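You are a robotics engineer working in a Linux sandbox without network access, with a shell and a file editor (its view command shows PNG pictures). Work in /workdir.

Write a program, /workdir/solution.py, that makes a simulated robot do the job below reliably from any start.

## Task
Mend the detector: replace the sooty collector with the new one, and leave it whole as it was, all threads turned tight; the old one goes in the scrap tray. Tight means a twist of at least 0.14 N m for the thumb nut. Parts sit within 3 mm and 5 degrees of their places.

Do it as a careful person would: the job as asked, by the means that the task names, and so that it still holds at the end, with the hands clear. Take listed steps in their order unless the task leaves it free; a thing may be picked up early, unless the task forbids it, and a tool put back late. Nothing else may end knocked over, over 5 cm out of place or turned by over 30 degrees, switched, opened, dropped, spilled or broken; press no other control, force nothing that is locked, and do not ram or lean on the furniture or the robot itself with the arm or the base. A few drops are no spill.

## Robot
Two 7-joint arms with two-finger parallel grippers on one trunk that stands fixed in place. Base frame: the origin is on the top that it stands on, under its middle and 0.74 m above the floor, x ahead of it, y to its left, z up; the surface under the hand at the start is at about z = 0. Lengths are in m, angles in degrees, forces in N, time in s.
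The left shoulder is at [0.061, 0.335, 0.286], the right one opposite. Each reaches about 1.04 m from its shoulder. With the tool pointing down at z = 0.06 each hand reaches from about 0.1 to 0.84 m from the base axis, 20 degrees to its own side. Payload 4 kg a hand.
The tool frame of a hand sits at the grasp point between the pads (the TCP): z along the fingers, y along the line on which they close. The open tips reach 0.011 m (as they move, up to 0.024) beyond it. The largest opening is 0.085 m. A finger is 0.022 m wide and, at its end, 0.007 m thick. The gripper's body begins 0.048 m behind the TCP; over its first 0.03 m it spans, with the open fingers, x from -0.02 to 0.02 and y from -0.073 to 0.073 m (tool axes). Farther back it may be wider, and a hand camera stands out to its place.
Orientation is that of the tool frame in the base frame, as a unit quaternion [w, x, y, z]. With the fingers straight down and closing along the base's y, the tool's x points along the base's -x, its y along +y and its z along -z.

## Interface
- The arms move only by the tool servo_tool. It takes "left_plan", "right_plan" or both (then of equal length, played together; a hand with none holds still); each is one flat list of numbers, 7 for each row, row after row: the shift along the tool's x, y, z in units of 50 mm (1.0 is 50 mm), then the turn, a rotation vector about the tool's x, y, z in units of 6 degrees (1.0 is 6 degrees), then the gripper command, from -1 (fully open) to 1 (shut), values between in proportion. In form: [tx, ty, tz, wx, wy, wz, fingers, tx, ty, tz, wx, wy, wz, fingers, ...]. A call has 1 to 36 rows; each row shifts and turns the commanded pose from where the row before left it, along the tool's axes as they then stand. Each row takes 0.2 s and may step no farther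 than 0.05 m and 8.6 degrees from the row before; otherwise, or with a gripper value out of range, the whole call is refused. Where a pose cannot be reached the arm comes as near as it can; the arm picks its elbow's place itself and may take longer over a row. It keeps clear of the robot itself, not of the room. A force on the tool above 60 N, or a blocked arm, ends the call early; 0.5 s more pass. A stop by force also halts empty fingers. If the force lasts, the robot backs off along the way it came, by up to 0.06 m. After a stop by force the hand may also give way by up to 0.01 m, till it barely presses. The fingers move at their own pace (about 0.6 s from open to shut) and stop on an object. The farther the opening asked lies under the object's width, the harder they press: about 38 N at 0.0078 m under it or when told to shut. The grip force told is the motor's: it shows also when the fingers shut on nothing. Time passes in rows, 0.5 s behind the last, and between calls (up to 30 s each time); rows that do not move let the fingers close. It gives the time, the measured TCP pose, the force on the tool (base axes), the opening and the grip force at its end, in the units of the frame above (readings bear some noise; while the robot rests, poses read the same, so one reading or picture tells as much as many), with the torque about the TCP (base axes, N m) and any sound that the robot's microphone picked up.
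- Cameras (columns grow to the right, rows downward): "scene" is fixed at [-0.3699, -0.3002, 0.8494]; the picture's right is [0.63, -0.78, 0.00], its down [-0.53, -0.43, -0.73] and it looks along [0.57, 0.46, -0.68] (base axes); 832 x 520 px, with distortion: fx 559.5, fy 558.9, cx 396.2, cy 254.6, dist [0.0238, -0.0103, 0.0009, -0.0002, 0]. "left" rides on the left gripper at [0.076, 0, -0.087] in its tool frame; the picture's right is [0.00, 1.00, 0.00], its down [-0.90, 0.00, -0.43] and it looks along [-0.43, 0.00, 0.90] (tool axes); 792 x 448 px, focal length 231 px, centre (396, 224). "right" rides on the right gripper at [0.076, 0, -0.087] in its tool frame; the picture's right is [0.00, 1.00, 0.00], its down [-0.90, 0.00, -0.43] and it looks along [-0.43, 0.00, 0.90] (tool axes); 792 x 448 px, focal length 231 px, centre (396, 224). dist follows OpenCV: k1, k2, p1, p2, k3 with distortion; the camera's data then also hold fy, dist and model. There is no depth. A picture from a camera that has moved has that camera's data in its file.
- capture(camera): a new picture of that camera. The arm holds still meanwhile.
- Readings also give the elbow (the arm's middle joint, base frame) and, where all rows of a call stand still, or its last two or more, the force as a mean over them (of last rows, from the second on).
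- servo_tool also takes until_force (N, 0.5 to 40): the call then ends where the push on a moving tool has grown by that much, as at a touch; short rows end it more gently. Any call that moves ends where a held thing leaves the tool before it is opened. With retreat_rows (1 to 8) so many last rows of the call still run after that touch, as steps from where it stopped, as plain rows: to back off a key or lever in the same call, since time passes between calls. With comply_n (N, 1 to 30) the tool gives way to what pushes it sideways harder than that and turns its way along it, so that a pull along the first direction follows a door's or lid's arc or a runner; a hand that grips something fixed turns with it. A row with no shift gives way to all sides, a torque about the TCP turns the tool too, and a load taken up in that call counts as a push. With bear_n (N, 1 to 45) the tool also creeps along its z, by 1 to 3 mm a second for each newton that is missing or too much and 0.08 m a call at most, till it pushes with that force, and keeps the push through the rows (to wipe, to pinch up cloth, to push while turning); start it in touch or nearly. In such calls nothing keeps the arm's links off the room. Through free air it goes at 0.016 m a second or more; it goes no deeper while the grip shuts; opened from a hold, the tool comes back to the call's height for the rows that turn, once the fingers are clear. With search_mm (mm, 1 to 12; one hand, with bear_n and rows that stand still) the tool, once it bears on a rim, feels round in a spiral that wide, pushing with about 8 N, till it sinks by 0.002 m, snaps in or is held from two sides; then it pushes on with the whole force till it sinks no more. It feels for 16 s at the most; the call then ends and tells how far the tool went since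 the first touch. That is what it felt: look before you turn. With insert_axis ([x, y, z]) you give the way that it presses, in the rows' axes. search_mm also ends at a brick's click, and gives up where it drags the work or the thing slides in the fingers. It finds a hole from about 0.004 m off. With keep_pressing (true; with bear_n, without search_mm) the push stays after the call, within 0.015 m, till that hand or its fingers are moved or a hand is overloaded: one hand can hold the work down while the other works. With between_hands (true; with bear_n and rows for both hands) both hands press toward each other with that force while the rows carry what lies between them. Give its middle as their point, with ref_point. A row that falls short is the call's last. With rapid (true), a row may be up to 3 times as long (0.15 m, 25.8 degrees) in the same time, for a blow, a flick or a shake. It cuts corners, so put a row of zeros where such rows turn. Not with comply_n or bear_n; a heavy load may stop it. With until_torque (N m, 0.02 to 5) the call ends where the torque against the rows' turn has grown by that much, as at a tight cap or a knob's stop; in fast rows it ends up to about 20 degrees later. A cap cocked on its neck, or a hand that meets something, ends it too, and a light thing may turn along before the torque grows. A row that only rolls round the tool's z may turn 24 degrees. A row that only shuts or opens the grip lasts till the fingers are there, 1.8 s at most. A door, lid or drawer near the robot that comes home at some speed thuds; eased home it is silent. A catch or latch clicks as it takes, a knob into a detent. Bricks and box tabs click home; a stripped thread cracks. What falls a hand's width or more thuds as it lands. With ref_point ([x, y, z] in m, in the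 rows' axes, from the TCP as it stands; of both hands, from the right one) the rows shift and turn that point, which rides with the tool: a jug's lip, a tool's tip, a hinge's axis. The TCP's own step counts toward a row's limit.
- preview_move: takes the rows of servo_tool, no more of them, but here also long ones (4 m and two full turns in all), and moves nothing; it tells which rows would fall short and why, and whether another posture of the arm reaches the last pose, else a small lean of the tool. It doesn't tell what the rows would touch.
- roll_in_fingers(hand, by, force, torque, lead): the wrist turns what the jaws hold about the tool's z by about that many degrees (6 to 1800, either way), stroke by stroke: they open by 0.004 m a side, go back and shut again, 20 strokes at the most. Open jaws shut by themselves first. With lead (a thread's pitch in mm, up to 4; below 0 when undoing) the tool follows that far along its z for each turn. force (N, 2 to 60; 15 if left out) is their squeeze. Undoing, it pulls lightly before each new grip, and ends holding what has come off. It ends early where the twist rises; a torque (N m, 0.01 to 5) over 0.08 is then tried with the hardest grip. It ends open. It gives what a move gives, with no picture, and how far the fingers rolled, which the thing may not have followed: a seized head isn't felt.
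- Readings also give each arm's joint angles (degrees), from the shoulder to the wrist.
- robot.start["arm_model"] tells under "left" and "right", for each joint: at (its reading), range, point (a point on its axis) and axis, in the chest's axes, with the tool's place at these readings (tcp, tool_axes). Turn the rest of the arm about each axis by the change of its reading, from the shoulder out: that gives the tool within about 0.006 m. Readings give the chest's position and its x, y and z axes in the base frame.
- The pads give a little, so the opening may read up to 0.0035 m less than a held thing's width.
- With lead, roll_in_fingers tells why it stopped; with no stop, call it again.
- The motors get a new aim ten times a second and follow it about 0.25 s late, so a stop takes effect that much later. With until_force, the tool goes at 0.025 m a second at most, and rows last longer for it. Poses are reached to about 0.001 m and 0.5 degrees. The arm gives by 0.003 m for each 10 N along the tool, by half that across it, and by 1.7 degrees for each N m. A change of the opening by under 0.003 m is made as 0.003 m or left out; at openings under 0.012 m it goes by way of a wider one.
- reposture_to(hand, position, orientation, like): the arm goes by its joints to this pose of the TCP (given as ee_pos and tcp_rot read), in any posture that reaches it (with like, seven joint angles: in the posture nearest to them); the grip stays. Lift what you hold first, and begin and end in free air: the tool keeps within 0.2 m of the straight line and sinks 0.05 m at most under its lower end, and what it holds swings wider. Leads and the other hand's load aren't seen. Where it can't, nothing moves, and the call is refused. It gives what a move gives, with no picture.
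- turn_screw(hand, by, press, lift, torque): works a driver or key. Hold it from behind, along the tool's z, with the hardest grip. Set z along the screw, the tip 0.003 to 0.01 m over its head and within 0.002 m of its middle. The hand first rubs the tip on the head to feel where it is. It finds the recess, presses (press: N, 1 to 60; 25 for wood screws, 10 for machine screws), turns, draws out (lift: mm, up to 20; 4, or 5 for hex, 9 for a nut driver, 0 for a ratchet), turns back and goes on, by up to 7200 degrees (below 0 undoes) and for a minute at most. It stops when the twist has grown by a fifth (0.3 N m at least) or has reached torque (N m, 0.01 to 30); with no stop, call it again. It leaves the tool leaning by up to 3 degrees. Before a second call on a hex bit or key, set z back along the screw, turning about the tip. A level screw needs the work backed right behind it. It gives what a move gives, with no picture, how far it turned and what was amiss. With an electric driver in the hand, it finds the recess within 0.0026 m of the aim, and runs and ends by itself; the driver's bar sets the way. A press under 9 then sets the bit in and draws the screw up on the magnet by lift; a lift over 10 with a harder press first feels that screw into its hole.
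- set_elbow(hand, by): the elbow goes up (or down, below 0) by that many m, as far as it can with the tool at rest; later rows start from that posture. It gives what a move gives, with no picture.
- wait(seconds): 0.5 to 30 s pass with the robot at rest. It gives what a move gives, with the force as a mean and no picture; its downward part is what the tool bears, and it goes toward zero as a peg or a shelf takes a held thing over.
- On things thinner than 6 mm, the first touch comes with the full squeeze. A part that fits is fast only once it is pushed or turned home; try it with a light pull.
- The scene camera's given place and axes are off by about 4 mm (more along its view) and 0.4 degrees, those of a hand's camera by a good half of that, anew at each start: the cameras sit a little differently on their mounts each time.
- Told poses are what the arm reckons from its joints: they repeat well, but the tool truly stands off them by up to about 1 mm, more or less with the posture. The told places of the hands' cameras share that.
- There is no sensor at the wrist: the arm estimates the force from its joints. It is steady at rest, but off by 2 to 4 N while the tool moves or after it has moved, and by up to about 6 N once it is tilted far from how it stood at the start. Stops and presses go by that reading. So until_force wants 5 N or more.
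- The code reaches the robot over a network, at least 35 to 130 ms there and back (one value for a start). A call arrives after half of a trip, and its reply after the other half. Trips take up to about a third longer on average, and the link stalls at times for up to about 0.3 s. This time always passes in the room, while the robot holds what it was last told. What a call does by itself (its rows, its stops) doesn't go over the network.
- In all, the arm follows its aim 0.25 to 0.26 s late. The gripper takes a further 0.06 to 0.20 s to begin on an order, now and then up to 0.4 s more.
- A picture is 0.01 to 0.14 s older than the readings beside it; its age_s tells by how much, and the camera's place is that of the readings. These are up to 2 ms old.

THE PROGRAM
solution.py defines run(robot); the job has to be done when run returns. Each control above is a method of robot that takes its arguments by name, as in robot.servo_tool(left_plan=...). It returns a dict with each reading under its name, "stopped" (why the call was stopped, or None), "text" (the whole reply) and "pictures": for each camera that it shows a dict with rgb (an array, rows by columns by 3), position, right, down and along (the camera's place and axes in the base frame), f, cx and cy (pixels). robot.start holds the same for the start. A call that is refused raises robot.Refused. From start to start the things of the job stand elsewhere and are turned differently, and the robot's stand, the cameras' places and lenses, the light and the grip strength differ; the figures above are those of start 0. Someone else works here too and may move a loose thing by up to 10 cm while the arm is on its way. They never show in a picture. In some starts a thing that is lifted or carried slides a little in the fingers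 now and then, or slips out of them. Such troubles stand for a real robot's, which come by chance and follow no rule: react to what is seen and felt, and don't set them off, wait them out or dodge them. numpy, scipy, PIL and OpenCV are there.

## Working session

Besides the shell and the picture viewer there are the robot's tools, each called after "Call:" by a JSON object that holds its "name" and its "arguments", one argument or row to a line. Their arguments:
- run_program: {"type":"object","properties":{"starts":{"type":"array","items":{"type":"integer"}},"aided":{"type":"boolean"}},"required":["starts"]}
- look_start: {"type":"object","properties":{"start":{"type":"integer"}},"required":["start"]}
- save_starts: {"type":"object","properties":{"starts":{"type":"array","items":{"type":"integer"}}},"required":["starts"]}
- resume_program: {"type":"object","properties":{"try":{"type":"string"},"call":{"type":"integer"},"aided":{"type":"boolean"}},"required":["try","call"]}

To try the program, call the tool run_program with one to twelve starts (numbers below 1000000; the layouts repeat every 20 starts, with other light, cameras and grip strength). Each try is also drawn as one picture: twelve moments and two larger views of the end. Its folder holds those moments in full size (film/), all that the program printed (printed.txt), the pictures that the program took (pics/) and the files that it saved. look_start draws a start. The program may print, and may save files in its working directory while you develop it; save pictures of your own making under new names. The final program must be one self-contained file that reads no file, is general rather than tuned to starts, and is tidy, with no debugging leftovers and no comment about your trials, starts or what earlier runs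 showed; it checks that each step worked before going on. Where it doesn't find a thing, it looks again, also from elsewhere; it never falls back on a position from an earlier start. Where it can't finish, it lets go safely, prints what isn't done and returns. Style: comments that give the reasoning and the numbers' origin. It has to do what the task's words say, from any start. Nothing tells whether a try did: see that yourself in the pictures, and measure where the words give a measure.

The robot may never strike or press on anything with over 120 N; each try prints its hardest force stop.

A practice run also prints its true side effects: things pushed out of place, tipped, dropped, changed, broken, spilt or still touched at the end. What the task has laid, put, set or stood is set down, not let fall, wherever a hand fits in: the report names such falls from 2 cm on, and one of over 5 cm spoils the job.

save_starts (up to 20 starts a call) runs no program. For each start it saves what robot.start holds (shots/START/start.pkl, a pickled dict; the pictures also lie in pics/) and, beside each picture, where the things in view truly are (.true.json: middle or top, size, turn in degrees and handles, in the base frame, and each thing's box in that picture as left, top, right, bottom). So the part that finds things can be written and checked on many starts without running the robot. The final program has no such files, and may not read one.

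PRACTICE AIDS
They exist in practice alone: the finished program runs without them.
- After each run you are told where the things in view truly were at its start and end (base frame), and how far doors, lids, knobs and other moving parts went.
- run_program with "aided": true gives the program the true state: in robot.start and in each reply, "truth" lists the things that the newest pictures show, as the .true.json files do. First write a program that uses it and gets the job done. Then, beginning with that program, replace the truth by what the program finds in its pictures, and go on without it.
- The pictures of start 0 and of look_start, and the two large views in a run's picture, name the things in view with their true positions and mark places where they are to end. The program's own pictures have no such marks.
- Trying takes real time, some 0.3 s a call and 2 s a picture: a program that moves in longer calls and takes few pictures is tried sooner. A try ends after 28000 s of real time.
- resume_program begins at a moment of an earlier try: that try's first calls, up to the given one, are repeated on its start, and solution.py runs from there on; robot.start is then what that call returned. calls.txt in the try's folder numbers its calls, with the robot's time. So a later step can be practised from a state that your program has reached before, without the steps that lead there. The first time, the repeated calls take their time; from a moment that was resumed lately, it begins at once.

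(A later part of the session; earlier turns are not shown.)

View /tmp/a.png

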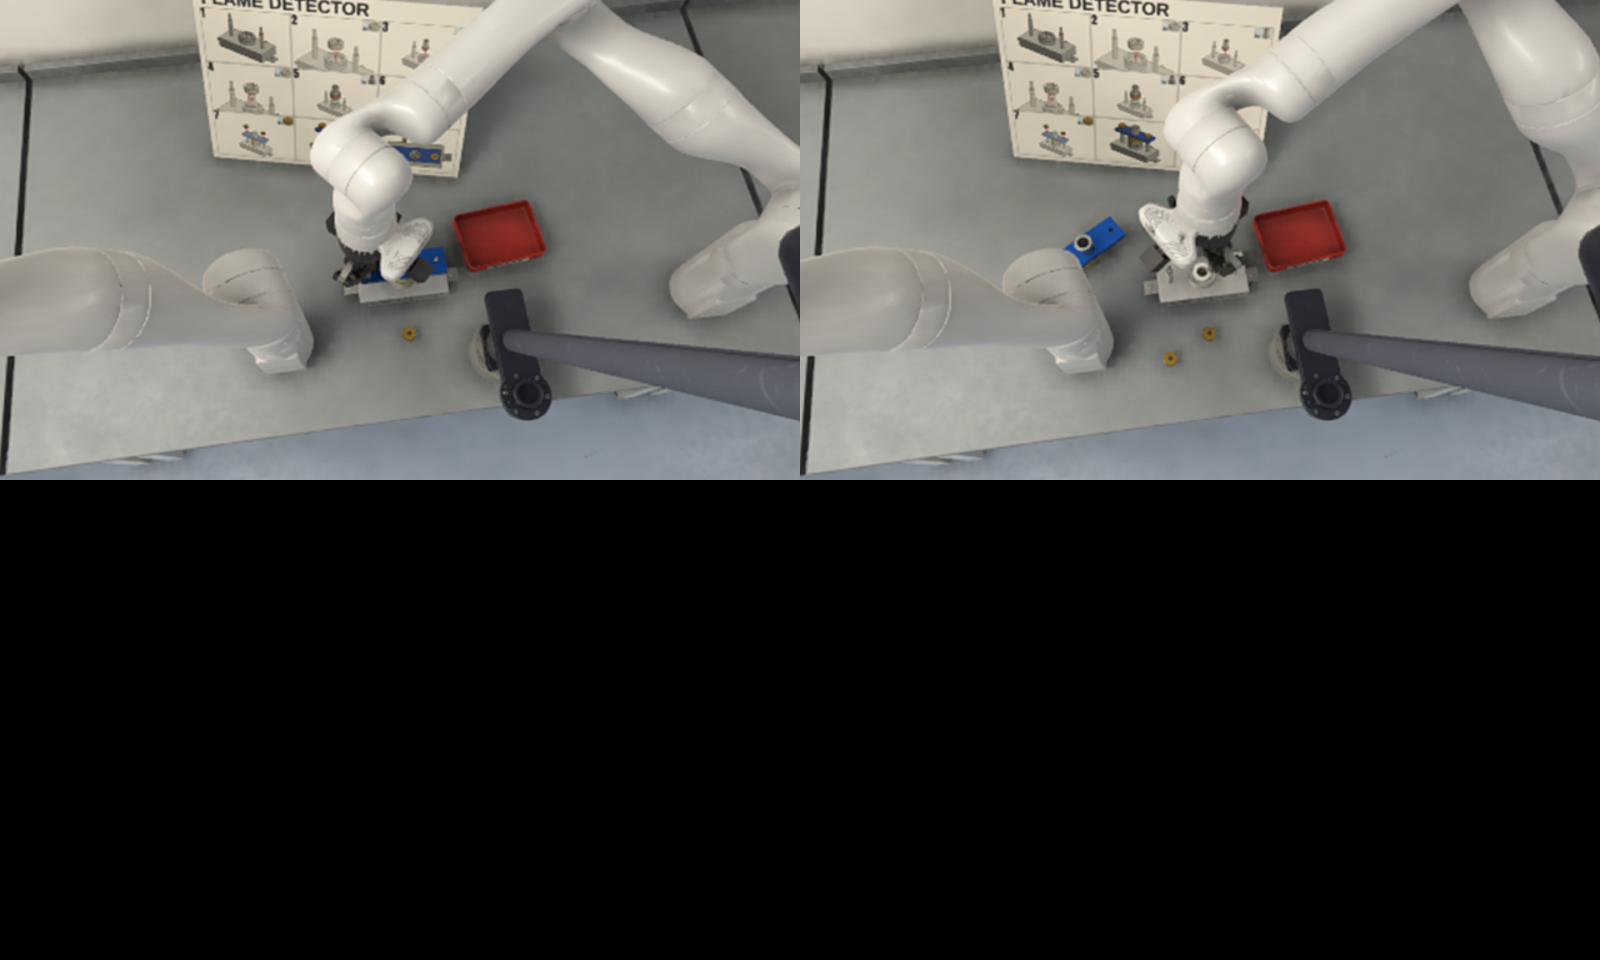

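```bash
cd /workdir; for d in runs/0[4-6]*_start*; do l=$(grep -h "^Stopped" $d/printed.txt 2>/dev/null | cut -c1-130); [ -n "$l" ] && echo "$(basename $d): $l"; done | tail -60; ls runs | cut -c1-3 | uniq -c | tail -26 | tr '\n' ' '
```

```text
040_start6: Stopped while recover: found no place to set down the clamp plate.
046_start307: Stopped while screwing on the second nut: zero-size array to reduction operation maximum which has no identity.
046_start310: Stopped while tightening the first nut: there is no room to turn a thumb nut.
046_start316: Stopped while fitting the clamp plate: could not keep hold of the clamp plate.
047_start310: Stopped while tightening the first nut: there is no room to turn a thumb nut.
047_start316: Stopped while taking off the insulator ring: the arm was stopped on its way: stopped in row 4 (right hand): the arm was blocked; t
049_start316: Stopped while recover: could not find the chimney.
052_start307: Stopped while screwing on the second nut: there is no room to turn a thumb nut.
052_start416: Stopped while screwing on the second nut: the second thumb nut lies where the hand can't get at it.
052_start419: Stopped while fitting the new collector: could not find the new collector.
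054_start307: Stopped while setup: could not find the scrap tray.
056_start419: Stopped while setup: could not find the new collector.
057_start419: Stopped while recover: could not find the new collector.
059_start422: Stopped while taking off the clamp plate: the clamp plate lies where the hand can't get at it.
060_start422: Stopped while taking off the clamp plate: the clamp plate lies where the hand can't get at it.
063_start456: Stopped while finding the parts: could not find the new collector.
064_start450: Stopped while taking off the first nut: could not find the first thumb nut.
064_start457: Stopped while fitting the clamp plate: the clamp plate lies where the hand can't get at it.
      1 039       1 040      12 041       1 042       1 043       1 044      12 045      12 046       4 047       1 048       1 049       1 050       1 051      12 052       1 053       1 054       1 055       1 056       1 057       1 058      12 059       1 060       1 061      12 062      12 063      12 064 
```

```bash
cd /workdir; cat src/e_bench.py
```

```text
# ------------------------------------------------------------------------------------------------
# The bench: what stands where, as a map of heights that the hand has to stay above.
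# ------------------------------------------------------------------------------------------------

@dataclass(eq=False)
class Part:
    kind: Kind
    name: str
    place: np.ndarray          # where it was last seen or set down
    seated: bool = True        # in its place on the detector
    seat_yaw: float = 0.0      # the yaw that it had there
    tried: list = field(default_factory=list)      # where it has been sought since it was last held
    awkward: list = field(default_factory=list)    # spots from which it could only be moved elsewhere

    @property
    def spot(self):
        return self.kind.spot(self.place)

    @property
    def top(self):
        return self.place[2] + self.kind.span(self.place[4])[1]

    @property
    def surface(self):
        return part_points(self.kind) @ turn(*self.place[3:]).T + self.place[:3]


class Clearance:
    """How far a set of points stays from everything in a map of heights."""

    # Margins, and what each adds to the cost of a pose.
    COSTS = {0.0: 14, 0.002: 7.5, 0.004: 3.8, 0.007: 2.1, 0.010: 1.5, 0.015: 1}

    def __init__(self, bench, without):
        self.patch, heights = bench.patch, np.maximum(bench.heights(without), bench.keep_out)
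        grown = [cv2.dilate(heights, self.patch.disc(margin)) for margin in self.COSTS]
        # With no margin at all, a wall gets the benefit of the doubt as well.
        grown[0] = np.maximum(bench.known_heights(without), cv2.erode(bench.unknown, self.patch.disc(0.008)))
        # No margin is kept from the table and the tray's floor, since parts are set down on them.
        self.maps = np.dstack([np.where(g > TRAY_FLOOR + 0.001, g + margin, -0.001)
                               for g, margin in zip(grown, self.COSTS)])

    def of(self, points, pose):
        """The widest margin that these points of the hand's frame keep at a pose; -1 if they collide."""
        placed = points @ orientation(pose).T + pose[:3]
        kept = (self.patch.lookup(self.maps, placed) < placed[:, 2:]).all(axis=0)
        return max([-1.0] + [margin for margin, ok in zip(self.COSTS, kept) if ok])


class Bench:
    def __init__(self, centre, yaw):
        self.patch = Patch((0.15, 0.0), 0.6, 0.002)
        self.centre, self.yaw = centre, yaw        # the detector's axis and the line of its studs
        self.pipes = self.pipes_on(1) + self.pipes_on(-1)      # till it is seen which side has them
        self.tray = None                           # (point, yaw)
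        self.parts = []
        self.bare = np.zeros(self.patch.xy.shape[:2], bool)
        self.unknown = np.zeros(self.bare.shape, np.float32)
        self.keep_out = np.float32(0)              # heights that a lost part may reach, wherever it is

    @property
    def studs(self):
        return [self.centre + side * STUD_OFFSET * heading(self.yaw)[:2] for side in (-1, 1)]

    def pipes_on(self, side):
        """The middles of the two brass gas pipes, if they stick out of this side of the block."""
        return [self.centre + turn(self.yaw)[:2, :2] @ (along, side * PIPE_OFFSET) for along in (-0.03, 0.03)]

    def find_pipes(self, views):
        def brass(pipes):
            return sum(np.nansum(view.sample("brass", np.c_[pipes, [0.016] * 2][None])) for view in views)

        self.pipes = max(map(self.pipes_on, (1, -1)), key=brass)

    def distance(self, centre, size=(0, 0), yaw=0.0):
        """From each cell to a rectangle, or to a point."""
        local = (self.patch.xy - centre[:2]) @ turn(yaw)[:2, :2]
        return np.linalg.norm(np.maximum(np.abs(local) - np.divide(size, 2), 0), axis=-1)

    def distance_to(self, part):
        kind, (yaw, tilt) = part.kind, part.place[3:]
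        if kind.length:
            return self.distance(part.place, kind.size, yaw)
        if tilt > 80 and tilt < 110:
            return self.distance(part.spot, (kind.height, 2 * kind.radius), yaw)
        return np.maximum(self.distance(part.spot) - kind.radius, 0)

    def distance_to_tray(self):
        return self.distance(self.tray[0], TRAY_SIZE, self.tray[1])

    def in_tray(self):
        return self.distance(self.tray[0], TRAY_SIZE - 0.012, self.tray[1]) == 0

    def known_heights(self, without=()):
        heights = np.zeros(self.bare.shape, np.float32)

        def add(height, distance, radius=0.0):
            covered = distance <= radius + self.patch.step / 2
            heights[covered] = np.maximum(heights[covered], height)

        # The robot: the post's foot, plate and mast, and the feet of both arms.
        add(0.07, self.distance((0.005, 0)), 0.05)
        add(0.10, self.distance((-0.02, 0), (0.19, 0.06)))
        add(0.60, self.distance((-0.045, 0), (0.10, 0)), 0.018)
        for side in (-1, 1):
            add(0.60, self.distance((0.061, side * 0.335)), 0.048)
        # The detector: block, ears, socket, gas pipes and studs.
        add(BLOCK_TOP, self.distance(self.centre, BLOCK_SIZE, self.yaw))
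        add(0.010, self.distance(self.centre, (0.184, 0.022), self.yaw))
        add(0.056, self.distance(self.centre), 0.022)
        for pipe in self.pipes:
            add(0.021, self.distance(pipe, (0.011, 0.018), self.yaw))
        for stud in self.studs:
            add(0.099, self.distance(stud), 0.004)
        if self.tray:
            add(TRAY_RIM, self.distance_to_tray())
            heights[self.in_tray()] = TRAY_FLOOR
        for part in self.parts:
            if part not in without:
                add(part.top, self.distance_to(part))
        return heights

    def height_under(self, part, point):
        """The top of what stands at a point, leaving out the part itself."""
        return float(self.known_heights((part,))[self.distance(point) < 0.008].max(initial=0))

    def perch(self, part):
        """The heights that a part may reach which was lost over the detector and may have stayed on it."""
        near = (self.distance(part.place) < part.kind.radius + 0.03) & (apart(part.place, self.centre) < 0.06)
        return np.float32(near * (self.height_under(part, part.place) + part.kind.height))

    def heights(self, without=()):
        return np.maximum(self.known_heights(without), self.unknown)

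    def hidden(self, points, eye, heights):
        """Which of these points lie in or behind something, as seen from the eye."""
        sights = (points + share * (eye - points) for share in np.arange(0, 0.75, 0.015))
        return np.any([self.patch.lookup(heights, sight) > sight[..., 2] for sight in sights], axis=0)

    def map_table(self, view):
        """Find the bare table. Whatever else is large and not a known thing counts as a wall that
        leans back like the leaflet, which stands 0.265 high and 20 degrees off the vertical."""
        known = self.known_heights()
        # Both the detector and the tray stand on it, and either may be cut off from the other.
        around = np.minimum(self.distance(self.centre, (0.184, 0.064), self.yaw), self.distance_to_tray())
        self.bare = bare_table(view, self.patch, (around > 0.01) & (around < 0.03)) & (known == 0)
        explained = self.hidden(self.patch.at(0.0), view.eye, known)
        explained = cv2.dilate(np.uint8(explained), self.patch.disc(0.008)) > 0
        walls = cv2.morphologyEx(np.uint8(~self.bare & ~explained), cv2.MORPH_OPEN, self.patch.disc(0.03))
        # A small part and a shadow can make a blot of 0.07 together; a wall is over 0.12 each way.
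        _, labels, stats, _ = cv2.connectedComponentsWithStats(walls)
        walls[stats[labels, cv2.CC_STAT_AREA] < (0.12 / self.patch.step) ** 2] = 0
        # Its side edges are upright, so depth along y counts tenfold. Blur and shadow end the plain
        # table at least 0.008 before its foot.
        depth = ndimage.distance_transform_edt(walls, sampling=(10, 1)) * self.patch.step - 0.008
        self.unknown = np.clip(depth * np.tan(np.radians(73)), 0, 0.275).astype(np.float32)
        # The pipes point to the room's wall, 0.54 away. On the other side the table merely ends.
        behind = (self.patch.xy - self.centre) @ np.mean(self.pipes - self.centre, axis=0) / PIPE_OFFSET
        self.unknown[behind > 0.47] = 1.0
        self.unknown[behind < -0.01] = 0.0

    def room(self, load):
        """For each cell, how far the free table reaches around it."""
        room = cv2.distanceTransform(np.uint8(self.bare), cv2.DIST_L2, 5) * self.patch.step
        # A part has to stay on the map even if someone moves it by 0.1.
        room = np.minimum(room, 0.48 - self.distance(self.patch.xy.mean(axis=(0, 1))))
        room = np.minimum(room, self.distance_to_tray() - 0.01)
        for part in self.parts:
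            if not part.seated and part is not load:
                # The open fingers and their links need 0.025 beside a part to take it again.
                room = np.minimum(room, self.distance_to(part) - 0.02)
        return room

    def seats(self, part):
        """The points over which a part belongs, the studs or the detector's axis, if they are free."""
        rivals = [p for p in self.parts if p.seated and p is not part and p.kind.seat == part.kind.seat]
        return [seat for seat in (self.studs if part.kind is NUT else [self.centre])
                if all(apart(seat, p.place) > 0.01 for p in rivals)]

    def footings(self, part, point, within, step):
        """The spots near a point on which a lost part may rest: on the table, in the tray, on the
        block or the plate, or anywhere along the way down to its seat."""
        others = [p for p in self.parts if p is not part]
        heights = self.known_heights((part,))
        levels = np.float32([TRAY_FLOOR, BLOCK_TOP] + [p.top for p in others if p.kind is PLATE])
        floor, needs = heights * np.isin(heights, levels), 0.6 * part.kind.radius
        # Ears, pipes and the tray's rim are drawn too large to rule a spot out.
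        free = cv2.dilate(heights, self.patch.disc(needs)) < np.maximum(floor, TRAY_RIM) + 0.001
        free &= self.unknown < 0.03
        for other in others:
            free &= (self.distance_to(other) > needs) | (other.kind is PLATE)
        spots = Patch(point, within, step).spots(0.0)
        spots[:, 2] = self.patch.lookup(floor, spots)
        spots = spots[self.patch.lookup(free, spots)]
        # What lies half on a parked plate has its other end on the table.
        found = [spots, spots[np.isclose(spots[:, 2], PLATE.height, atol=0.003)] * [1, 1, 0]]
        for seat in self.seats(part):
            if apart(seat, point) < within:
                top = max(self.height_under(part, seat), part.kind.seat)
                heights = np.arange(part.kind.seat, top + 0.002, 0.003)
                found.append(Patch(seat, 0.005, step).spots(*heights))
                if apart(seat, point) < part.kind.height / 2 and point[2] >= part.kind.seat - 0.003:
                    found.append(Patch(seat, part.kind.height / 2, 0.002).spots(*heights))      # hanging askew
        return np.vstack(found)

    def worth_matching(self, part, view):
        """The footings of a part on which a picture would show it, and doesn't show bare table."""
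        spots = self.footings(part, view.eye, 0.3, 0.002)
        middles = spots + part.kind.height / 2 * UP
        # The line of sight is followed from where it leaves the part, which may sit around another.
        hidden = self.hidden(middles + part.kind.radius * unit(view.eye - middles), view.eye, self.heights((part,)))
        bare = self.patch.lookup(bare_table(view, self.patch, self.bare), spots) & (spots[:, 2] == 0)
        return spots[view.shows(middles) & ~bare & ~hidden]

    def concealed(self, part, poses):
        """For each pose of the hand, the share of a part that other things would hide from the camera."""
        eyes = np.reshape([pose[:3] + orientation(pose) @ CAMERA for pose in poses], (-1, 3))
        points = part.spot + part.kind.radius * (UP + heading(np.arange(0, 360, 90.0)))
        return self.hidden(points, eyes[:, None], self.heights((part,))).mean(axis=1)

    def misses(self, part, view):
        """Whether a picture shows bare table where a part was left standing on it."""
        if part.seated or part.place[4] or part.place[2] > TRAY_FLOOR / 2 or apart(part.place, view.eye) > 0.25:
            return False
        top = raised(part.place[:3], part.top)
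        in_sight = view.shows(top) and not self.hidden(top, view.eye, self.known_heights((part,)))
        return in_sight and vanished(view, part.kind, part.place)
```

```bash
cd /workdir; cat src/a_head.py src/b_parts.py src/f_grasp.py
```

```text
"""Replace the sooty collector of the flame detector and put the detector together again.

From the bottom up the detector is: base, lower insulator ring, collector, upper ring, chimney,
clamp plate and two thumb nuts. One hand takes it apart down to the collector, stands the parts on
bare table, sets the old collector into the scrap tray and builds the stack up again on the new one.
All places come from the camera on that hand. Lengths are in m and angles in degrees.
"""
from contextlib import suppress
from dataclasses import dataclass, field, replace
from functools import cached_property, lru_cache, partial
from itertools import product
from operator import itemgetter
from typing import NamedTuple

import cv2
import numpy as np
from scipy import ndimage
from scipy.optimize import least_squares
from scipy.spatial.transform import Rotation

UP = np.array([0.0, 0.0, 1.0])


class Failure(Exception):
    """A step that could not be done; the text says which."""


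class Cornered(Failure):
    """The fingers can't get around a part where it is."""


class Lost(Exception):
    """The part is not, or no longer, between the fingers."""


def turn(yaw, tilt=0.0):
    """The rotation by `tilt` about y and then by `yaw` about z: it leans z toward that yaw."""
    (cy, ct), (sy, st) = np.cos(np.radians([yaw, tilt])), np.sin(np.radians([yaw, tilt]))
    return np.array([[cy * ct, -sy, cy * st], [sy * ct, cy, sy * st], [-st, 0.0, ct]])


def heading(degrees):
    """The level unit vectors at these angles from the base's x."""
    a = np.radians(degrees)
    return np.stack([np.cos(a), np.sin(a), np.zeros_like(a)], axis=-1)


def wrap(degrees, period=360.0):
    return (degrees + period / 2) % period - period / 2


def unit(vectors):
    return vectors / np.maximum(np.linalg.norm(vectors, axis=-1, keepdims=True), 1e-12)


def raised(pose, z):
    """The same point, place or pose at another height."""
    return np.r_[pose[:2], z, pose[3:]]


def apart(a, b):
    """The distance of two points as seen from above."""
    return float(np.hypot(a[0] - b[0], a[1] - b[1]))


# ------------------------------------------------------------------------------------------------
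# The parts. Sizes were measured with the hand camera and the jaws; heights count from a part's foot.
# A part's place is (x, y, z, yaw, tilt): the middle of its foot, and how its axis leans.
# ------------------------------------------------------------------------------------------------

@dataclass(frozen=True)
class Kind:
    sections: tuple    # coaxial cylinders as (radius, from, to); the jaws hold the last
    width: float       # what the jaws read when they hold it upright
    reach: float       # how far below its top the fingertips may go, short of a shoulder or the table
    seat: float        # the height of its foot when it is in place on the detector
    channel: str       # the colour channel in which its top stands out
    rims: tuple = ()   # the edges of its top face: (radius, 1 if brighter outward, -1 if darker, 0 if either)
    foot_bore: float = 0.0
    tilts: tuple = (0.0,)   # at which it can rest: on its foot, on two of its edges, on its top
    propped: tuple = ()     # more tilts from which to look for it, as it may lean on something
    skin: str = ""     # the mask of a picture in which all of it stands out
    length: float = 0.0     # of the plate, which isn't round; its "radius" is half its width

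    @property
    def height(self):
        return max(top for _, _, top in self.sections)

    @property
    def radius(self):
        return max(radius for radius, _, _ in self.sections)

    @property
    def size(self):
        return np.array([self.length, 2 * self.radius])

    @property
    def lid(self):
        """Its top face alone, for where the rest is hidden."""
        face = (self.rims[1][0], self.height - 0.001, self.height)
        return replace(self, sections=(face,), foot_bore=0.0, skin="")

    def span(self, tilt):
        """How far it reaches below and above the middle of its foot at a tilt."""
        side, _, up = turn(0, tilt)[:, 2]
        corners = [h * up + s * radius * side for radius, *ends in self.sections for h in ends for s in (-1, 1)]
        return -min(corners), max(corners)

    def settled(self, tilt):
        """The tilt at which it comes to rest from this one."""
        return min(self.tilts, key=lambda rest: abs(rest - abs(tilt)))

    def resting(self, spot, yaw=0.0, tilt=0.0):
        """Its place when it rests with its middle over a spot (x, y, z) of a level face."""
        back = self.height / 2 * turn(yaw, tilt)[:2, 2]
        return np.array([*(spot[:2] - back), spot[2] + self.span(tilt)[0], yaw, tilt])

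    def spot(self, place):
        """The reverse of `resting`."""
        ahead = self.height / 2 * turn(*place[3:])[:2, 2]
        return np.array([*(place[:2] + ahead), place[2] - self.span(place[4])[0]])


NUT = Kind(((0.006, 0, 0.006), (0.011, 0.004, 0.014)), width=0.0216, reach=0.0115, seat=0.090,
           channel="warm", rims=((0.0032, 1), (0.0105, -1)), foot_bore=0.0034, tilts=(0.0, 40.0, 90.0, 180.0),
           skin="yellow")
PLATE = Kind(((0.021, 0, 0.010),), width=0.042, reach=0.0095, seat=0.080, channel="brass", length=0.128)
EDGEWISE = replace(PLATE, sections=((0.005, 0, 0.042),), width=0.010, reach=0.012)    # fallen onto its long edge
CHIMNEY = Kind(((0.022, 0, 0.030), (0.014, 0.020, 0.066)), width=0.028, reach=0.032, seat=0.050,
               channel="grey", rims=((0.0094, 1), (0.013, 0)), foot_bore=0.017, tilts=(0.0, 90.0, 102.5, 180.0),
               propped=(50.0, 140.0))
RING = Kind(((0.015, 0, 0.014),), width=0.0292, reach=0.012, seat=0.059,
            channel="grey", rims=((0.0082, 1), (0.0149, -1)), foot_bore=0.0082, tilts=(0.0, 90.0),
            propped=(33.0,))
SOOTY = Kind(((0.013, 0.008, 0.011), (0.008, 0, 0.044)), width=0.0152, reach=0.029, seat=0.048,
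             channel="grey", rims=((0.00485, 1), (0.0076, 1)), foot_bore=0.005, tilts=(0.0, 98.5, 180.0),
             propped=(50.0, 140.0), skin="black")
COLLECTOR = replace(SOOTY, rims=((0.00485, 1), (0.0072, 0)), skin="detail")

BLOCK_SIZE, BLOCK_TOP = np.array([0.140, 0.066]), 0.030
STUD_OFFSET = 0.050       # each stud from the detector's axis
PIPE_OFFSET = 0.042       # the middle of each gas pipe from the line of the studs
NUT_LOOSE = 0.096         # the foot of a nut that is off its thread and rests on the stud's plain tip
TRAY_SIZE, TRAY_RIM, TRAY_FLOOR = np.array([0.130, 0.100]), 0.026, 0.004


# ------------------------------------------------------------------------------------------------
# Ways to hold a part. One that has fallen over is stood up by taking it with the hand leaning one
# way and setting it down with the hand leaning the other; one on its head takes two such turns.
# ------------------------------------------------------------------------------------------------

LEANS = np.arange(-48, 67, 6.0)     # beyond these the camera, or the wrist, would meet the table
PLAY = 0.009                        # between a part and each open finger; ample for one seen from near


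class Option(NamedTuple):
    """A pose that the hand might go to."""
    cost: float
    pose: np.ndarray
    gap: float = 0.0       # the opening that has to fit in there, if not the present one
    tilt: float = 0.0      # for a grasp: the tilt at which the part is then to be set down
    rough: bool = False    # for a grasp: only good for moving the part to free table


def gap_for(kind, tilt=0.0):
    return (2 * kind.radius if tilt else kind.width) + 2 * PLAY


@lru_cache(maxsize=None)
def hold(kind, tilt, lean, goal):
    """The deepest hold that keeps the tips off the table both now and with the part turned to the
    tilt `goal`: the TCP from the part's foot, in the hand's yaw, and the length that the pads cover."""

    def lowest_tcp(part_tilt, pitch):
        below, above = kind.span(part_tilt)
        tips = 0.0015 - below if part_tilt % 180 else above - kind.reach
        return tips + TIPS * np.cos(np.radians(pitch)) + PAD * abs(np.sin(np.radians(pitch)))

    axes, axis = turn(0, 180 + lean), turn(0, tilt)[:, 2]
    if goal == tilt:
        # With no turn to make, the pads are centred on the stretch that they may hold.
        middle = kind.reach / 2 if abs(tilt) == 180 else kind.height - kind.reach / 2
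        direction, value = axes[:, 0], axes[:, 0] @ axis * middle
    else:
        # A part that is only laid on its side may drop the last 0.003, which makes the hold deeper.
        direction, value = turn(0, goal - tilt)[2], lowest_tcp(goal, lean + goal - tilt) - 0.003 * (goal != 0)
    tcp = np.linalg.solve([UP, (0, 1, 0), direction], [lowest_tcp(tilt, lean), 0, value])
    held = (np.outer(np.arange(*kind.sections[-1][1:], 0.0005), axis) - tcp) @ axes
    return tcp, 0.0005 * np.sum((np.abs(held[:, 0]) < PAD) & (held[:, 2] < TIPS))


def grasps(kind, place, pitch):
    """The ways to take a part. Best is one that has it upright with the hand at `pitch` and, on the
    table, at the part's own yaw, as the hand then retraces the poses in which it brought it there."""
    options = []
    if place[4] not in kind.tilts:
        return options
    for sense in (1, -1) if place[4] else (1,):
        tilt = sense * place[4]
        if place[4] % 180:
            turned = yaws(place[3] + 90 * (1 - sense), 360)
        else:
            turned = yaws(place[3], 180 if kind.length else 15)
        for lean, goal in product(LEANS, [sense * lower for lower in kind.tilts if lower < place[4] - 35] + [tilt]):
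            put = lean + goal - tilt
            if LEANS[0] <= put <= LEANS[-1]:
                tcp, covered = hold(kind, tilt, lean, goal)
                if tilt:
                    # Each further turn or move costs 10; a short hold is a weak one.
                    cost = 10 * (goal != 0) + 10 * (goal == tilt) + max(abs(lean), abs(put)) / 30
                    cost += 0.02 / max(covered, 0.001)
                else:
                    cost = abs(lean - pitch) / 10 + 3 * (lean != pitch)
                options += [Option(cost + 0.7 * (place[2] < TRAY_RIM and abs(wrap(yaw - place[3])) > 1),
                                   np.r_[place[:3] + turn(yaw) @ tcp, yaw, lean], gap_for(kind, tilt), goal)
                            for yaw in turned if covered > 0.0045]
    return options


def rough_grasps(part):
    """Ways to get hold of a part that is cornered or leans on something: from any side, and if need
    be by one end, with little play, or with only the tips of the pads or their edges."""
    kind, place, surface, spot = part.kind, part.place, part.surface, part.spot
    top, lying = part.top, place[4] % 180 != 0 or kind is PLATE
    middle = raised(spot, (spot[2] + top) / 2 if lying else top - 0.007)
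    slides = (0, -0.025, 0.025, -0.05, 0.05) if kind.length else (0, -0.012, 0.012) if top > 0.024 and lying else [0]
    options = []
    for yaw, slide in product(yaws(place[3]), slides):
        aim = middle + slide * heading(place[3])
        along, across, _ = np.abs((surface[surface[:, 2] > aim[2] - 0.012] - aim) @ turn(yaw)).T
        width = 2 * across.max()
        # A flange that the pads only catch with their edges is squeezed out of them.
        grazed = np.ptp([across[along < PAD + more].max(initial=0) for more in (-0.003, 0.003)]) > 0.003
        # The jaws turn a part that they meet askew, which takes room; along or across it stays put.
        askew = abs(np.sin(np.radians(2 * (yaw - place[3])))) * (lying or kind is EDGEWISE)
        for lean, depth, aside, play in product(LEANS[::2], (0.010, 0.003), (0.0, -0.007, 0.007), (PLAY, 0.004)):
            cos, sin, _ = heading(lean)
            # How far the tips pass the aim, with their lower corner 0.0015 over what the part rests on.
            past = min(depth, (aim[2] - spot[2] - 0.0015 - PAD * abs(sin) + aside * sin) / cos)
            if past > 0.002 and width + 2 * play < WIDEST:
                cost = 3 * askew + 60 * abs(slide) + 4 * (aside != 0) + 2 * (play != PLAY) + 2 * grazed
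                cost += 0.012 / past + abs(lean) / 30
                pose = np.r_[aim + turn(yaw, 180 + lean) @ (aside, 0, past - TIPS), yaw, lean]
                options.append(Option(cost, pose, round(width + 2 * play, 3), place[4], rough=True))
    return options


def touches(part):
    """Ways to set the lower edge of the shut fingertips on top of a part; on the plate, between its holes."""
    slides = (-0.03, 0.03, -0.058, 0.058) if part.kind.length else [0.0]
    options = []
    for slide, yaw, lean in product(slides, yaws(0, 30), LEANS[::2]):
        tip = turn(yaw, 180 + lean) @ (-PAD * np.sign(lean), 0, TIPS)
        point = raised(part.spot, part.top) + slide * heading(part.place[3])
        options.append(Option(abs(lean) / 15 + 40 * abs(slide), np.r_[point - tip, yaw, lean]))
    return options


@dataclass
class Load:
    """A part in the hand."""
    part: Part
    foot: np.ndarray       # the middle of its foot in the hand's frame
    yaw: float             # its yaw less the hand's
    pitch: float           # the hand's pitch at which it stands upright
    tilt: float = 0.0      # at which it is to be set down
    exact: bool = False    # measured on the table and taken straight from above, so fit to be put in
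    edgewise: bool = False     # the plate on its edge; `foot` is then where it will lie once tipped over

    def place(self, pose):
        return np.r_[pose[:3] + orientation(pose) @ self.foot, pose[3] + self.yaw, pose[4] - self.pitch]

    def pose(self, spot, yaw):
        """The hand's pose, at this yaw, in which the part rests on a spot."""
        pose = np.r_[self.part.kind.resting(np.array(spot), yaw, self.tilt)[:4], self.pitch + self.tilt]
        pose[:3] -= orientation(pose) @ self.foot
        return pose

    def released(self, pose):
        """Its place once it is let go in this pose."""
        kind, yaw = self.part.kind, pose[3] + (self.yaw if self.tilt == 0 else 180 * (self.tilt < 0))
        return kind.resting(kind.spot(self.place(pose)), yaw, kind.settled(self.tilt))

    def points(self, slide=0.0):
        """Its surface in the hand's frame, and again slid down the fingers."""
        points = part_points(self.part.kind) @ turn(0, 180 + self.pitch) + self.foot
        return np.vstack([points, points + slide * UP])
```

```bash
cd /workdir; cat src/c_vision.py
```

```text
# ------------------------------------------------------------------------------------------------
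# Seeing. There is no depth, but the parts' shapes and the heights of what they rest on are known,
# so their edges are drawn into the picture for each place in question and compared with it.
# ------------------------------------------------------------------------------------------------

DARK = 0.4                      # the black gripper is less bright than this, with the table as 1
GRAIN = 0.015                   # the slope a pixel, on that scale, up to which an edge may be grain
EDGE, BORE, FLAT = range(3)     # along a line of a part, a picture shows: an edge, a dark hole, no edge


class Patch:
    """A level grid of points around a centre; rows run along y, columns along x."""

    def __init__(self, centre, half, step):
        self.step = step
        n = int(np.ceil(half / step))
        self.origin = np.array(centre[:2], float) - n * step
        line = np.arange(2 * n + 1) * step
        self.xy = np.stack(np.meshgrid(line, line), axis=-1) + self.origin

    def at(self, z):
        return np.dstack([self.xy, np.full(self.xy.shape[:2], z)])

    def spots(self, *heights):
        return np.vstack([self.at(z).reshape(-1, 3) for z in heights])

    def lookup(self, grid, points):
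        """The values of a grid over this patch at the nearest cells to these points."""
        cell = np.clip(np.rint((points[..., :2] - self.origin) / self.step), 0, len(grid) - 1).astype(int)
        return grid[cell[..., 1], cell[..., 0]]

    def disc(self, radius):
        size = 2 * int(round(radius / self.step)) + 1
        return cv2.getStructuringElement(cv2.MORPH_ELLIPSE, (size, size))


def light(values):
    """The share of full light that a camera's values of 0 to 255 stand for, by the sRGB curve."""
    return np.where(values < 10.3, values / 3294.6, ((values + 14.025) / 269.025) ** 2.4)


def brightened(rgb, level):
    """A picture in which the table has this level, as if it had been exposed for a level of at least 85."""
    values = np.arange(256.0)
    return np.interp(light(rgb) * max(light(85.0) / light(level), 1), light(values), values)


class View:
    """A picture of the hand camera, taken with the TCP at `tcp`. `mount`, one array shared by all
    views, is how the camera truly sits against its told place: a shift and a rotation vector in the
    camera's axes, and a level shift in the base's."""

    def __init__(self, picture, tcp, mount, table_colour=None):
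        rgb = picture["rgb"].astype(np.float32)
        # The grey table fills most of the upper half of a picture, so it sets white and exposure.
        self.table_colour = np.median(rgb[:220], axis=(0, 1)) if table_colour is None else table_colour
        self.rgb = rgb / self.table_colour.astype(np.float32)
        r, g, b = np.moveaxis(self.rgb, 2, 0)
        self.channels = {"grey": (r + g + b) / 3, "brass": (r + g) / 2 - b, "red": r - g, "warm": (r + g - b) / 2}
        grey = cv2.GaussianBlur(self.channels["grey"], (0, 0), 1.2)
        slope = np.hypot(cv2.Sobel(grey, cv2.CV_32F, 1, 0), cv2.Sobel(grey, cv2.CV_32F, 0, 1)) / 8
        tint = cv2.GaussianBlur(np.hypot(self.channels["brass"], self.channels["red"]), (0, 0), 1.5)
        # Shadows and sheen change the table by under 2 % a pixel.
        self.channels["plain"] = np.float32((slope < 0.02 * np.maximum(grey, 0.7)) & (tint < 0.15))
        self.told = np.array(picture["position"], float)
        axes = np.array([picture["right"], picture["down"], picture["along"]]).T
        self.axes = Rotation.from_matrix(axes).as_matrix()
        self.focal, self.centre = picture["f"], np.array([picture["cx"], picture["cy"]])
        self.tcp, self.mount = tcp, mount

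    @property
    def eye(self):
        return self.told + self.axes @ self.mount[:3] + [*self.mount[6:], 0.0]

    def project(self, points, shifts=None):
        """The pixels of points; with `shifts`, a row of pixels for each of these."""
        axes = self.axes @ Rotation.from_rotvec(self.mount[3:6]).as_matrix()
        q = (points - self.eye) @ axes
        if shifts is None:
            return q[..., :2] / np.maximum(q[..., 2:], 1e-3) * self.focal + self.centre
        x, y, z = np.float32(q.T[:, None]) + np.float32(shifts @ axes).T[..., None]
        scale = self.focal / np.maximum(z, 1e-3)
        return np.dstack([x * scale + float(self.centre[0]), y * scale + float(self.centre[1])])

    def sample(self, channel, points):
        """A channel at a 2-D array of points; NaN where they lie outside the picture."""
        uv = self.project(points).astype(np.float32)
        return cv2.remap(self.channels[channel], uv[..., 0], uv[..., 1], cv2.INTER_CUBIC,
                         borderMode=cv2.BORDER_CONSTANT, borderValue=np.nan)

    def shows(self, points):
        """Whether these points fall in the picture and above the wedge that the gripper fills in it."""
        offsets = self.project(points) - self.centre
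        wedge = 15 + 0.5 * np.maximum(np.abs(offsets[..., 0]) - 110, 0)
        return (np.abs(offsets) < self.centre).all(axis=-1) & (offsets[..., 1] < wedge)

    def pixel(self, point):
        """The width of a pixel at this point."""
        return float(np.linalg.norm(point - self.eye)) / self.focal

    @cached_property
    def yellow(self):
        """1 on brass, in light or shade."""
        _, g, b = np.moveaxis(self.rgb, 2, 0)
        return np.clip((g - b) / (g + b + 0.2) / 0.12 - 0.6, 0, 1)

    @cached_property
    def black(self):
        """Higher by 1 on soot than on the table beside it, in light or shade."""
        return np.clip(-np.log2(self.rgb.max(axis=2) + 0.05), 0, 2.2)

    @cached_property
    def detail(self):
        """1 on rims, glints and other fine detail; 0 where there are only grain and soft shadows."""
        root = np.sqrt(self.channels["grey"])
        fine = np.abs(cv2.GaussianBlur(root, (0, 0), 0.8) - cv2.GaussianBlur(root, (0, 0), 1.6))
        fine = cv2.GaussianBlur(fine, (0, 0), 1.0)
        return np.float32(np.clip((fine - 1.5 * np.median(fine[:220])) / 0.005, 0, 1))

    @cached_property
    def edges(self):
        """Four numbers a pixel: the direction across an edge with its angle doubled, so that it is
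        the same whichever side is brighter, and the plain direction toward the brighter side."""
        smooth = cv2.GaussianBlur(np.sqrt(self.rgb), (0, 0), 0.6)     # the root lifts dark parts
        dx, dy = (cv2.Sobel(smooth, cv2.CV_32F, *order) / 8 for order in ((1, 0), (0, 1)))
        doubled = np.dstack([(dx * dx - dy * dy).mean(axis=2), (2 * dx * dy).mean(axis=2)])
        slope = np.linalg.norm(doubled, axis=2, keepdims=True) ** 0.5
        # Against the steepest slope nearby only an edge's crest counts in full, and grain hardly at all.
        scale = cv2.dilate(slope, np.ones((3, 3)))[..., None] + GRAIN
        return np.float32(np.dstack([unit(doubled) * slope, dx.mean(axis=2), dy.mean(axis=2)]) / scale)


def outline(kind, eye, grown=0.0):
    """The lines of a round part, grown by so much, for an eye given in the part's own frame: points,
    their tangents and their roles. A circle's tangents run anticlockwise as seen from the eye."""
    lines = []

    def circle(radius, h, role):
        out = heading(np.linspace(0, 360, 8 + int(radius / 0.0007), endpoint=False))
        lines.append((radius * out + h * UP, np.cross(UP, out) * np.sign(eye[2] - h), np.full(len(out), role)))

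    (bore, _), (rim, _) = kind.rims
    circle(bore, kind.height, BORE)
    circle(kind.foot_bore, 0.0, BORE)
    if kind is NUT:
        circle(bore + 0.003, kind.height, FLAT)      # where it would show its collar if it stood on its head
        knurl = (kind.radius + grown) * heading(np.arange(0, 360, 10.0)) + (kind.height - 0.005) * UP
        lines.append((knurl, np.tile(UP, (len(knurl), 1)), np.full(len(knurl), EDGE)))
    for radius, low, high in np.add(kind.sections, (grown, -grown, grown)):
        circle(radius, low, EDGE)
        circle(radius, high, EDGE)
        if np.linalg.norm(unit(eye)[:2]) > 0.35:     # its sides, unless it is seen end on
            along = np.outer(np.arange(low + 0.002, high, 0.003), UP)
            for side in np.outer((-radius, radius), unit(np.cross(UP, eye))):
                lines.append((side + along, np.tile(UP, (len(along), 1)), np.full(len(along), EDGE)))
    return [np.concatenate(column) for column in zip(*lines)]


def pierces(kind, points, eye, grown, start=-1.0):
    """Whether the lines from these points to the eye, from `start` on, pass through the grown part."""
    ways, hit = unit(eye - points) + 1e-9, False
    nearest = -(points * ways)[:, :2].sum(axis=1) / (ways * ways)[:, :2].sum(axis=1)
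    for radius, *ends in np.add(kind.sections, (grown, -grown, grown)):
        enter, leave = np.sort((ends - points[:, 2:]) / ways[:, 2:]).T.clip(start)
        closest = points + nearest.clip(enter, leave)[:, None] * ways
        hit |= (enter < leave) & (np.hypot(*closest.T[:2]) < radius)
    return hit


def match(view, kind, spots, yaw, tilt):
    """For each of these spots, which lie close together: how well a part resting there would match,
    from 0 (as by chance) to about 1 (sharp edges along its lines, a dark bore, the right colour)."""
    middle, axes = spots.mean(axis=0), turn(yaw, tilt)
    foot = kind.resting(middle, yaw, tilt)[:3]
    eye, pixel = (view.eye - foot) @ axes, view.pixel(foot)

    def seen(image, points):
        uv = view.project(points @ axes.T + foot, spots - middle)
        return cv2.remap(image, uv[..., 0], uv[..., 1], cv2.INTER_LINEAR)

    lines = outline(kind, eye)
    points, tangents, roles = (column[~pierces(kind, lines[0], eye, -0.0002, 0.001)] for column in lines)
    here, ahead = (view.project((points + step * tangents) @ axes.T + foot) for step in (0, 0.001))
    across = unit(ahead - here)[:, ::-1] * [-1, 1]
    doubled = np.c_[across[:, 0] ** 2 - across[:, 1] ** 2, 2 * across.prod(axis=1)]
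    wanted = np.c_[doubled * (1.0 * (roles == EDGE) - (roles == FLAT))[:, None], across * (roles == BORE)[:, None]]
    scores = seen(view.edges, points).reshape(len(spots), -1) @ np.float32(wanted.ravel()) / np.sum(roles != FLAT)
    if kind is CHIMNEY:
        # Its polished sides have faint edges, but it bears a yellow band.
        out = heading(np.arange(0, 360, 20.0))
        facing = kind.radius * out[out @ unit(eye) > 0.4]
        if len(facing):
            scores += 0.35 * seen(view.yellow, np.vstack([facing + 0.012 * UP, facing + 0.019 * UP])).mean(axis=1) - 0.1
    if kind.skin:
        # Its skin has to fill the silhouette evenly and end there; clutter gets about 0.15 for that.
        mask, halo = getattr(view, kind.skin), pixel * (7 if kind.skin == "detail" else 2)
        inner, outer = (outline(kind, eye, grown)[0][::2] for grown in (-min(0.75 * halo, 0.003), halo))
        values = seen(mask, inner)
        inside = np.maximum(values.mean(axis=1) - 0.5 * values.std(axis=1), 0)
        outside = seen(mask, outer[~pierces(kind, outer, eye, 0.7 * halo)]).mean(axis=1)
        scores = (scores + 0.4 * (np.clip(inside - outside, 0, 1) ** 2 - 0.15)) * np.minimum(2 * inside, 1)
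    return scores


def best_places(views, kind, spots, attitudes, count=1):
    """The (score, place) that match all the views best, at least 0.015 apart."""
    tiles = np.unique(np.floor((spots - spots.min(axis=0)) / 0.05), axis=0, return_inverse=True)[1].ravel()
    scores = np.zeros((len(spots), len(attitudes)))
    for tile in np.unique(tiles):
        for column, attitude in enumerate(attitudes):
            scores[tiles == tile, column] = np.mean(
                [match(view, kind, spots[tiles == tile], *attitude) for view in views], axis=0)
    found = []
    for _ in range(count):
        row, column = np.unravel_index(scores.argmax(), scores.shape)
        found.append((float(scores[row, column]), kind.resting(spots[row], *attitudes[column])))
        scores[np.linalg.norm(spots - spots[row], axis=1) < 0.015] = -1
    return found


def refine(views, kind, place):
    """Follow a rough match uphill to the best (score, place) nearby. A tilt at which the part would
    have to lean on something must match better by 0.06, as much as chance gains from that freedom."""

    def best_near(place, attitudes):
        spot = kind.spot(place)
        return best_places(views, kind, Patch(spot, 0.003, 0.001).spots(spot[2]), attitudes)[0]

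    yaw, tilt = place[3:]
    resting = leaning = best_near(place, [(yaw + d, tilt) for d in (range(-9, 10, 3) if tilt % 180 else [0])])
    for step in (12, 12, 6):
        axes = turn(*leaning[1][3:])
        x, y, z = np.transpose([axes @ turn(way, step)[:, 2] for way in range(0, 360, 60)])
        tilted = best_near(leaning[1], np.degrees([np.arctan2(y, x), np.arccos(z.clip(-1, 1))]).T)
        leaning = max(leaning, tilted, key=itemgetter(0))
    if tilt in kind.tilts and abs(leaning[1][4] - tilt) < 13:      # the jaws take that much in their stride
        return max(resting[0], leaning[0] - 0.06), resting[1]
    odd = min(abs(leaning[1][4] - tilt) for tilt in kind.tilts) > 4
    resting = (resting[0] - 0.06 * (tilt not in kind.tilts), resting[1])
    return max(resting, (leaning[0] - 0.06 if odd else -1, leaning[1]), key=itemgetter(0))


def find_rectangle(mask, patch, size):
    """Where a rectangle is best filled by the mask and clear of it all round: (score, point, yaw)."""
    border = 0.012
    local = Patch((0, 0), np.hypot(*size) / 2 + 2 * border, patch.step).xy
    best = (-1.0, None, None)
    for yaw in np.arange(0, 180, 4.0):
        outside = (np.abs(local @ turn(yaw)[:2, :2]) - size / 2).max(axis=-1)
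        inner, outer = outside < 0, (outside > border / 2) & (outside < 1.5 * border)
        kernel = (inner / inner.sum() - outer / outer.sum()).astype(np.float32)
        score = cv2.filter2D(mask.astype(np.float32), -1, kernel, borderType=cv2.BORDER_CONSTANT)
        cell = np.unravel_index(score.argmax(), score.shape)
        if score[cell] > best[0]:
            best = (float(score[cell]), patch.xy[cell], yaw)
    return best


def tinted(view, patch, z, channel, sign):
    """1 where the plane at height z is strongly coloured (blue plate, red tray), else 0;
    a half where the black gripper or the picture's border hides it."""
    points = patch.at(z)
    grey, tint = (np.nan_to_num(view.sample(name, points)) for name in ("grey", channel))
    return np.where(sign * tint > 0.6 * grey + 0.05, 1.0, np.where(grey < DARK, 0.5, 0.0))


def locate(views, kind, spots, count=1, guess=None):
    """The likeliest (score, place, kind) of a part that rests on one of these spots in any of its ways.
    With a guess of its (yaw, tilt), it is taken to be seen from near."""
    low, high = spots.min(axis=0), spots.max(axis=0)
    if not kind.length:
        # From afar the rims are 8 pixels in radius, and 10 degrees move them by little over one.
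        turns = np.arange(0, 360, 20.0 if guess is None else 10.0)
        ways = [[(yaw, tilt) for yaw in (turns if tilt % 180 else [0.0])] for tilt in kind.tilts + kind.propped]
        if guess is None:
            rough = best_places(views, kind, spots, sum(ways, []), count)
        else:
            # A leaning part matches none of the ways well at first, so the best of each is followed up.
            levels = [level for level in (spots[spots[:, 2] == 0], spots[spots[:, 2] != 0]) if len(level)]
            ways += [[guess]] * (guess[1] not in kind.tilts)
            rough = [best_places(views, kind, level, way)[0] for level, way in product(levels, ways)]
        return [(*refine(views, kind, place), kind) for _, place in rough]
    patch, found = Patch((low + high) / 2, (high - low)[:2].max() / 2 + 0.09, 0.003), []
    for kind, z in [(PLATE, z) for z in np.unique(spots[:, 2])] + [(EDGEWISE, 0.0)]:
        # From any side, its footprint is what shows blue both near its foot and near its top.
        blue = [[tinted(view, patch, z + h, "brass", -1) for h in (0.003, kind.height - 0.002)] for view in views]
        score, point, yaw = find_rectangle(np.min(blue, axis=1).mean(axis=0), patch, kind.size)
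        found.append((0.7 * score, np.array([*point, z, yaw, 0.0]), kind))     # on the scale of the other scores
    return [max(found, key=itemgetter(0))]


def top_edges(kind, view, place):
    """The edges by which an upright part is measured: points, outward normals and signs."""
    top = place[2] + kind.height
    if kind.rims:
        normals = heading(np.arange(0, 360, 7.5))
        points = [raised(place[:3], top) + radius * normals for radius, sign in kind.rims if sign]
        signs = np.repeat([sign for _, sign in kind.rims if sign], len(normals))
        return np.vstack(points), np.tile(normals, (len(points), 1)), signs
    points, normals = [], []
    for quarter, count in enumerate((10, 24, 10, 24)):
        normal, along = heading(place[3] + 90.0 * quarter), heading(place[3] + 90.0 * quarter + 90)
        out, length = np.roll(kind.size, quarter) / 2
        middle = place[:3] + out * normal
        # The plate's sides are blue too: where one faces the camera, blue ends at its lower edge.
        middle[2] = place[2] if normal @ (view.eye - middle) > 0 else top
        points.append(middle + np.linspace(-0.9, 0.9, count)[:, None] * length * along)
        normals.append(np.tile(normal, (count, 1)))
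    return np.vstack(points), np.vstack(normals), np.ones(68)


class Edges:
    """The picture's edges next to those of a part's top, looked for within `reach` across them."""

    def __init__(self, view, kind, place, reach):
        self.view, self.kind = view, kind
        points, normals, self.signs = top_edges(kind, view, place)
        step, margin = 0.0001, 8
        offsets = np.arange(-round(reach / step) - margin, round(reach / step) + margin + 1) * step
        profiles = view.sample(kind.channel, points[:, None] + offsets[:, None] * normals[:, None])
        slopes = np.nan_to_num(ndimage.gaussian_filter1d(profiles, 3, axis=1, order=1, mode="nearest"))
        slopes = (slopes * self.signs[:, None])[:, margin:-margin]
        best = slopes.argmax(axis=1)
        found = points + offsets[best + margin, None] * normals
        self.pixels = view.project(found)
        self.across = unit(view.project(found + step * np.cross(UP, normals)) - self.pixels)[:, ::-1] * [1, -1]
        self.outward = np.sign(((view.project(found + step * normals) - self.pixels) * self.across).sum(axis=1))
        # An edge counts in full from 8 % of the table's brightness a pixel; grain makes about 2 %.
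        contrast = slopes.max(axis=1) / step * view.pixel(points[0])
        self.weights = np.clip(contrast / 0.08, 0, 1) * ((best > 0) & (best < slopes.shape[1] - 1))

    def misses(self, place, bloom):
        """In pixels. Blur makes bright faces look wider all round, by `bloom` pixels."""
        drawn = self.view.project(top_edges(self.kind, self.view, place)[0])
        return ((drawn - self.pixels) * self.across).sum(axis=1) - bloom * self.signs * self.outward

    def residuals(self, place, bloom):
        """Damped beyond a third of a pixel, so that stray edges pull no harder than good ones."""
        misses = self.misses(place, bloom)
        return self.weights * misses / np.sqrt(1 + np.abs(misses) / 0.3)

    def agreement(self, place, bloom):
        return float(np.mean(self.weights * (np.abs(self.misses(place, bloom)) < 0.7)))


def on_rims(view, kind, place):
    """The place within 0.002 at which a round part's rims show best. Contrast counts only up to a
    point, so that a faint whole circle beats a glint on the chamfer beside it."""
    points, normals, signs = top_edges(kind, view, place)
    shifts, across = Patch((0, 0), 0.002, 0.0002).spots(0.0), 0.6 * view.pixel(points[0]) * normals
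    outer, inner = (view.sample(kind.channel, points + shifts[:, None] + side * across) for side in (1, -1))
    contrast = np.nan_to_num(outer - inner) * signs
    return np.r_[place[:3] + shifts[(contrast / (np.abs(contrast) + 0.1)).mean(axis=1).argmax()], place[3:]]


def fit(views, kind, place):
    """Refine an upright part's place on the edges of its top; also gives the share that agree.
    One view can't tell height from distance, so the height is set free only with several."""
    start = np.array([*(on_rims(views[-1], kind, place) if kind.rims else place)[:4], 0.0])
    doubt = np.array([0.02, 0.02, 0.001 if len(views) > 1 else 0.00001, 20.0, 0.3])
    x = start
    for reach in (0.001, 0.001) if kind.rims else (0.006, 0.003, 0.0012):
        edges = [Edges(view, kind, x, reach) for view in views]
        x = least_squares(lambda v: np.concatenate([e.residuals(v, v[4]) for e in edges] + [(v - start) / doubt]),
                          x, x_scale=doubt).x
    return np.r_[x[:4], 0.0], float(np.mean([e.agreement(x, x[4]) for e in edges]))


def stray(view, kind, believed, lowest):
    """How far from its believed place an upright part shows, if it may be up to 0.012 higher or
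    `lowest` lower. The camera looks at a slant, so a change of height shows as two thirds as much."""
    if kind is PLATE:
        place, agree = fit([view], kind, believed)
        return apart(place, believed) if agree > 0.5 else np.inf
    top = believed[2] + kind.height
    spots = Patch(believed, 0.004, 0.001).spots(*(top - 0.001 + np.arange(-lowest, 0.012, 0.002)))
    ray = best_places([view], kind.lid, spots, [(0.0, 0.0)])[0][1][:3] + kind.height * UP - view.eye
    # The point at the believed height that lies in the same line of sight.
    guess = np.r_[(view.eye + ray * (top - view.eye[2]) / ray[2])[:2], believed[2:]]
    return apart(fit([view], kind, guess)[0], believed)


def calibrate(views, centre, yaw):
    """Fit the camera's mount together with the places of both nuts and the chimney.

    Turning the hand about the vertical shows the mount's sideways error; the studs' known
    distance gives the scale and with it the camera's height. Returns the three points and the
    share of edges that agree.
    """
    kinds, mount = (NUT, NUT, CHIMNEY), views[0].mount
    # The camera rides on the hand, so what doesn't turn of its told distance from the TCP is an error.
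    terms = np.vstack([np.c_[view.axes, -np.eye(3, 2)] for view in views])
    mount[6:] = np.linalg.lstsq(terms, np.ravel([view.told - view.tcp for view in views]), rcond=None)[0][3:]
    points = [centre + side * STUD_OFFSET * heading(yaw)[:2] for side in (-1, 1, 0)]
    # Each picture alone first, as the raw mount may be off by more than an edge search reaches.
    edges = []
    for view in views:
        for kind, point in zip(kinds, points):
            spots = Patch(point, 0.012, 0.001).spots(kind.seat + kind.height - 0.001)
            guess = best_places([view], kind.lid, spots, [(0.0, 0.0)])[0][1]
            edges.append(Edges(view, kind, fit([view], kind, guess)[0], 0.0012))

    def places(x):
        mount[:6] = x[:6]
        return [np.array([*x[6 + 2 * i:8 + 2 * i], kind.seat, 0]) for i, kind in enumerate(kinds)] * len(views)

    def residuals(x):
        span = np.linalg.norm(x[6:8] - x[8:10]) - 2 * STUD_OFFSET
        priors = np.r_[x[:3] / 0.004, x[3:6] / 0.005, span / 0.00005, x[12] / 0.3]
        return np.concatenate([e.residuals(place, x[12]) for e, place in zip(edges, places(x))] + [priors])

    x = least_squares(residuals, np.r_[mount[:6], np.ravel(points), 0], x_scale=np.r_[np.full(12, 0.001), 0.3]).x
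    agree = np.mean([e.agreement(place, x[12]) for e, place in zip(edges, places(x))])
    return x[6:12].reshape(3, 2), float(agree)


def bare_table(view, patch, seed):
    """Where the picture shows plain grey table that hangs together with the cells in `seed`."""
    plain = np.uint8(np.nan_to_num(view.sample("plain", patch.at(0.0))) > 0.5)
    # Opening cuts the narrow necks through which the table would leak into other pale faces.
    _, labels = cv2.connectedComponents(cv2.morphologyEx(plain, cv2.MORPH_OPEN, patch.disc(0.010)))
    return np.isin(labels, np.unique(labels[seed])) & (labels > 0)


def vanished(view, kind, place):
    """Whether the picture shows plain table, and not the gripper, where an upright part's top should be."""
    points = top_edges(kind, view, place)[0][None]
    return np.mean((view.sample("plain", points) > 0.5) & (view.sample("grey", points) > DARK)) > 0.9
```

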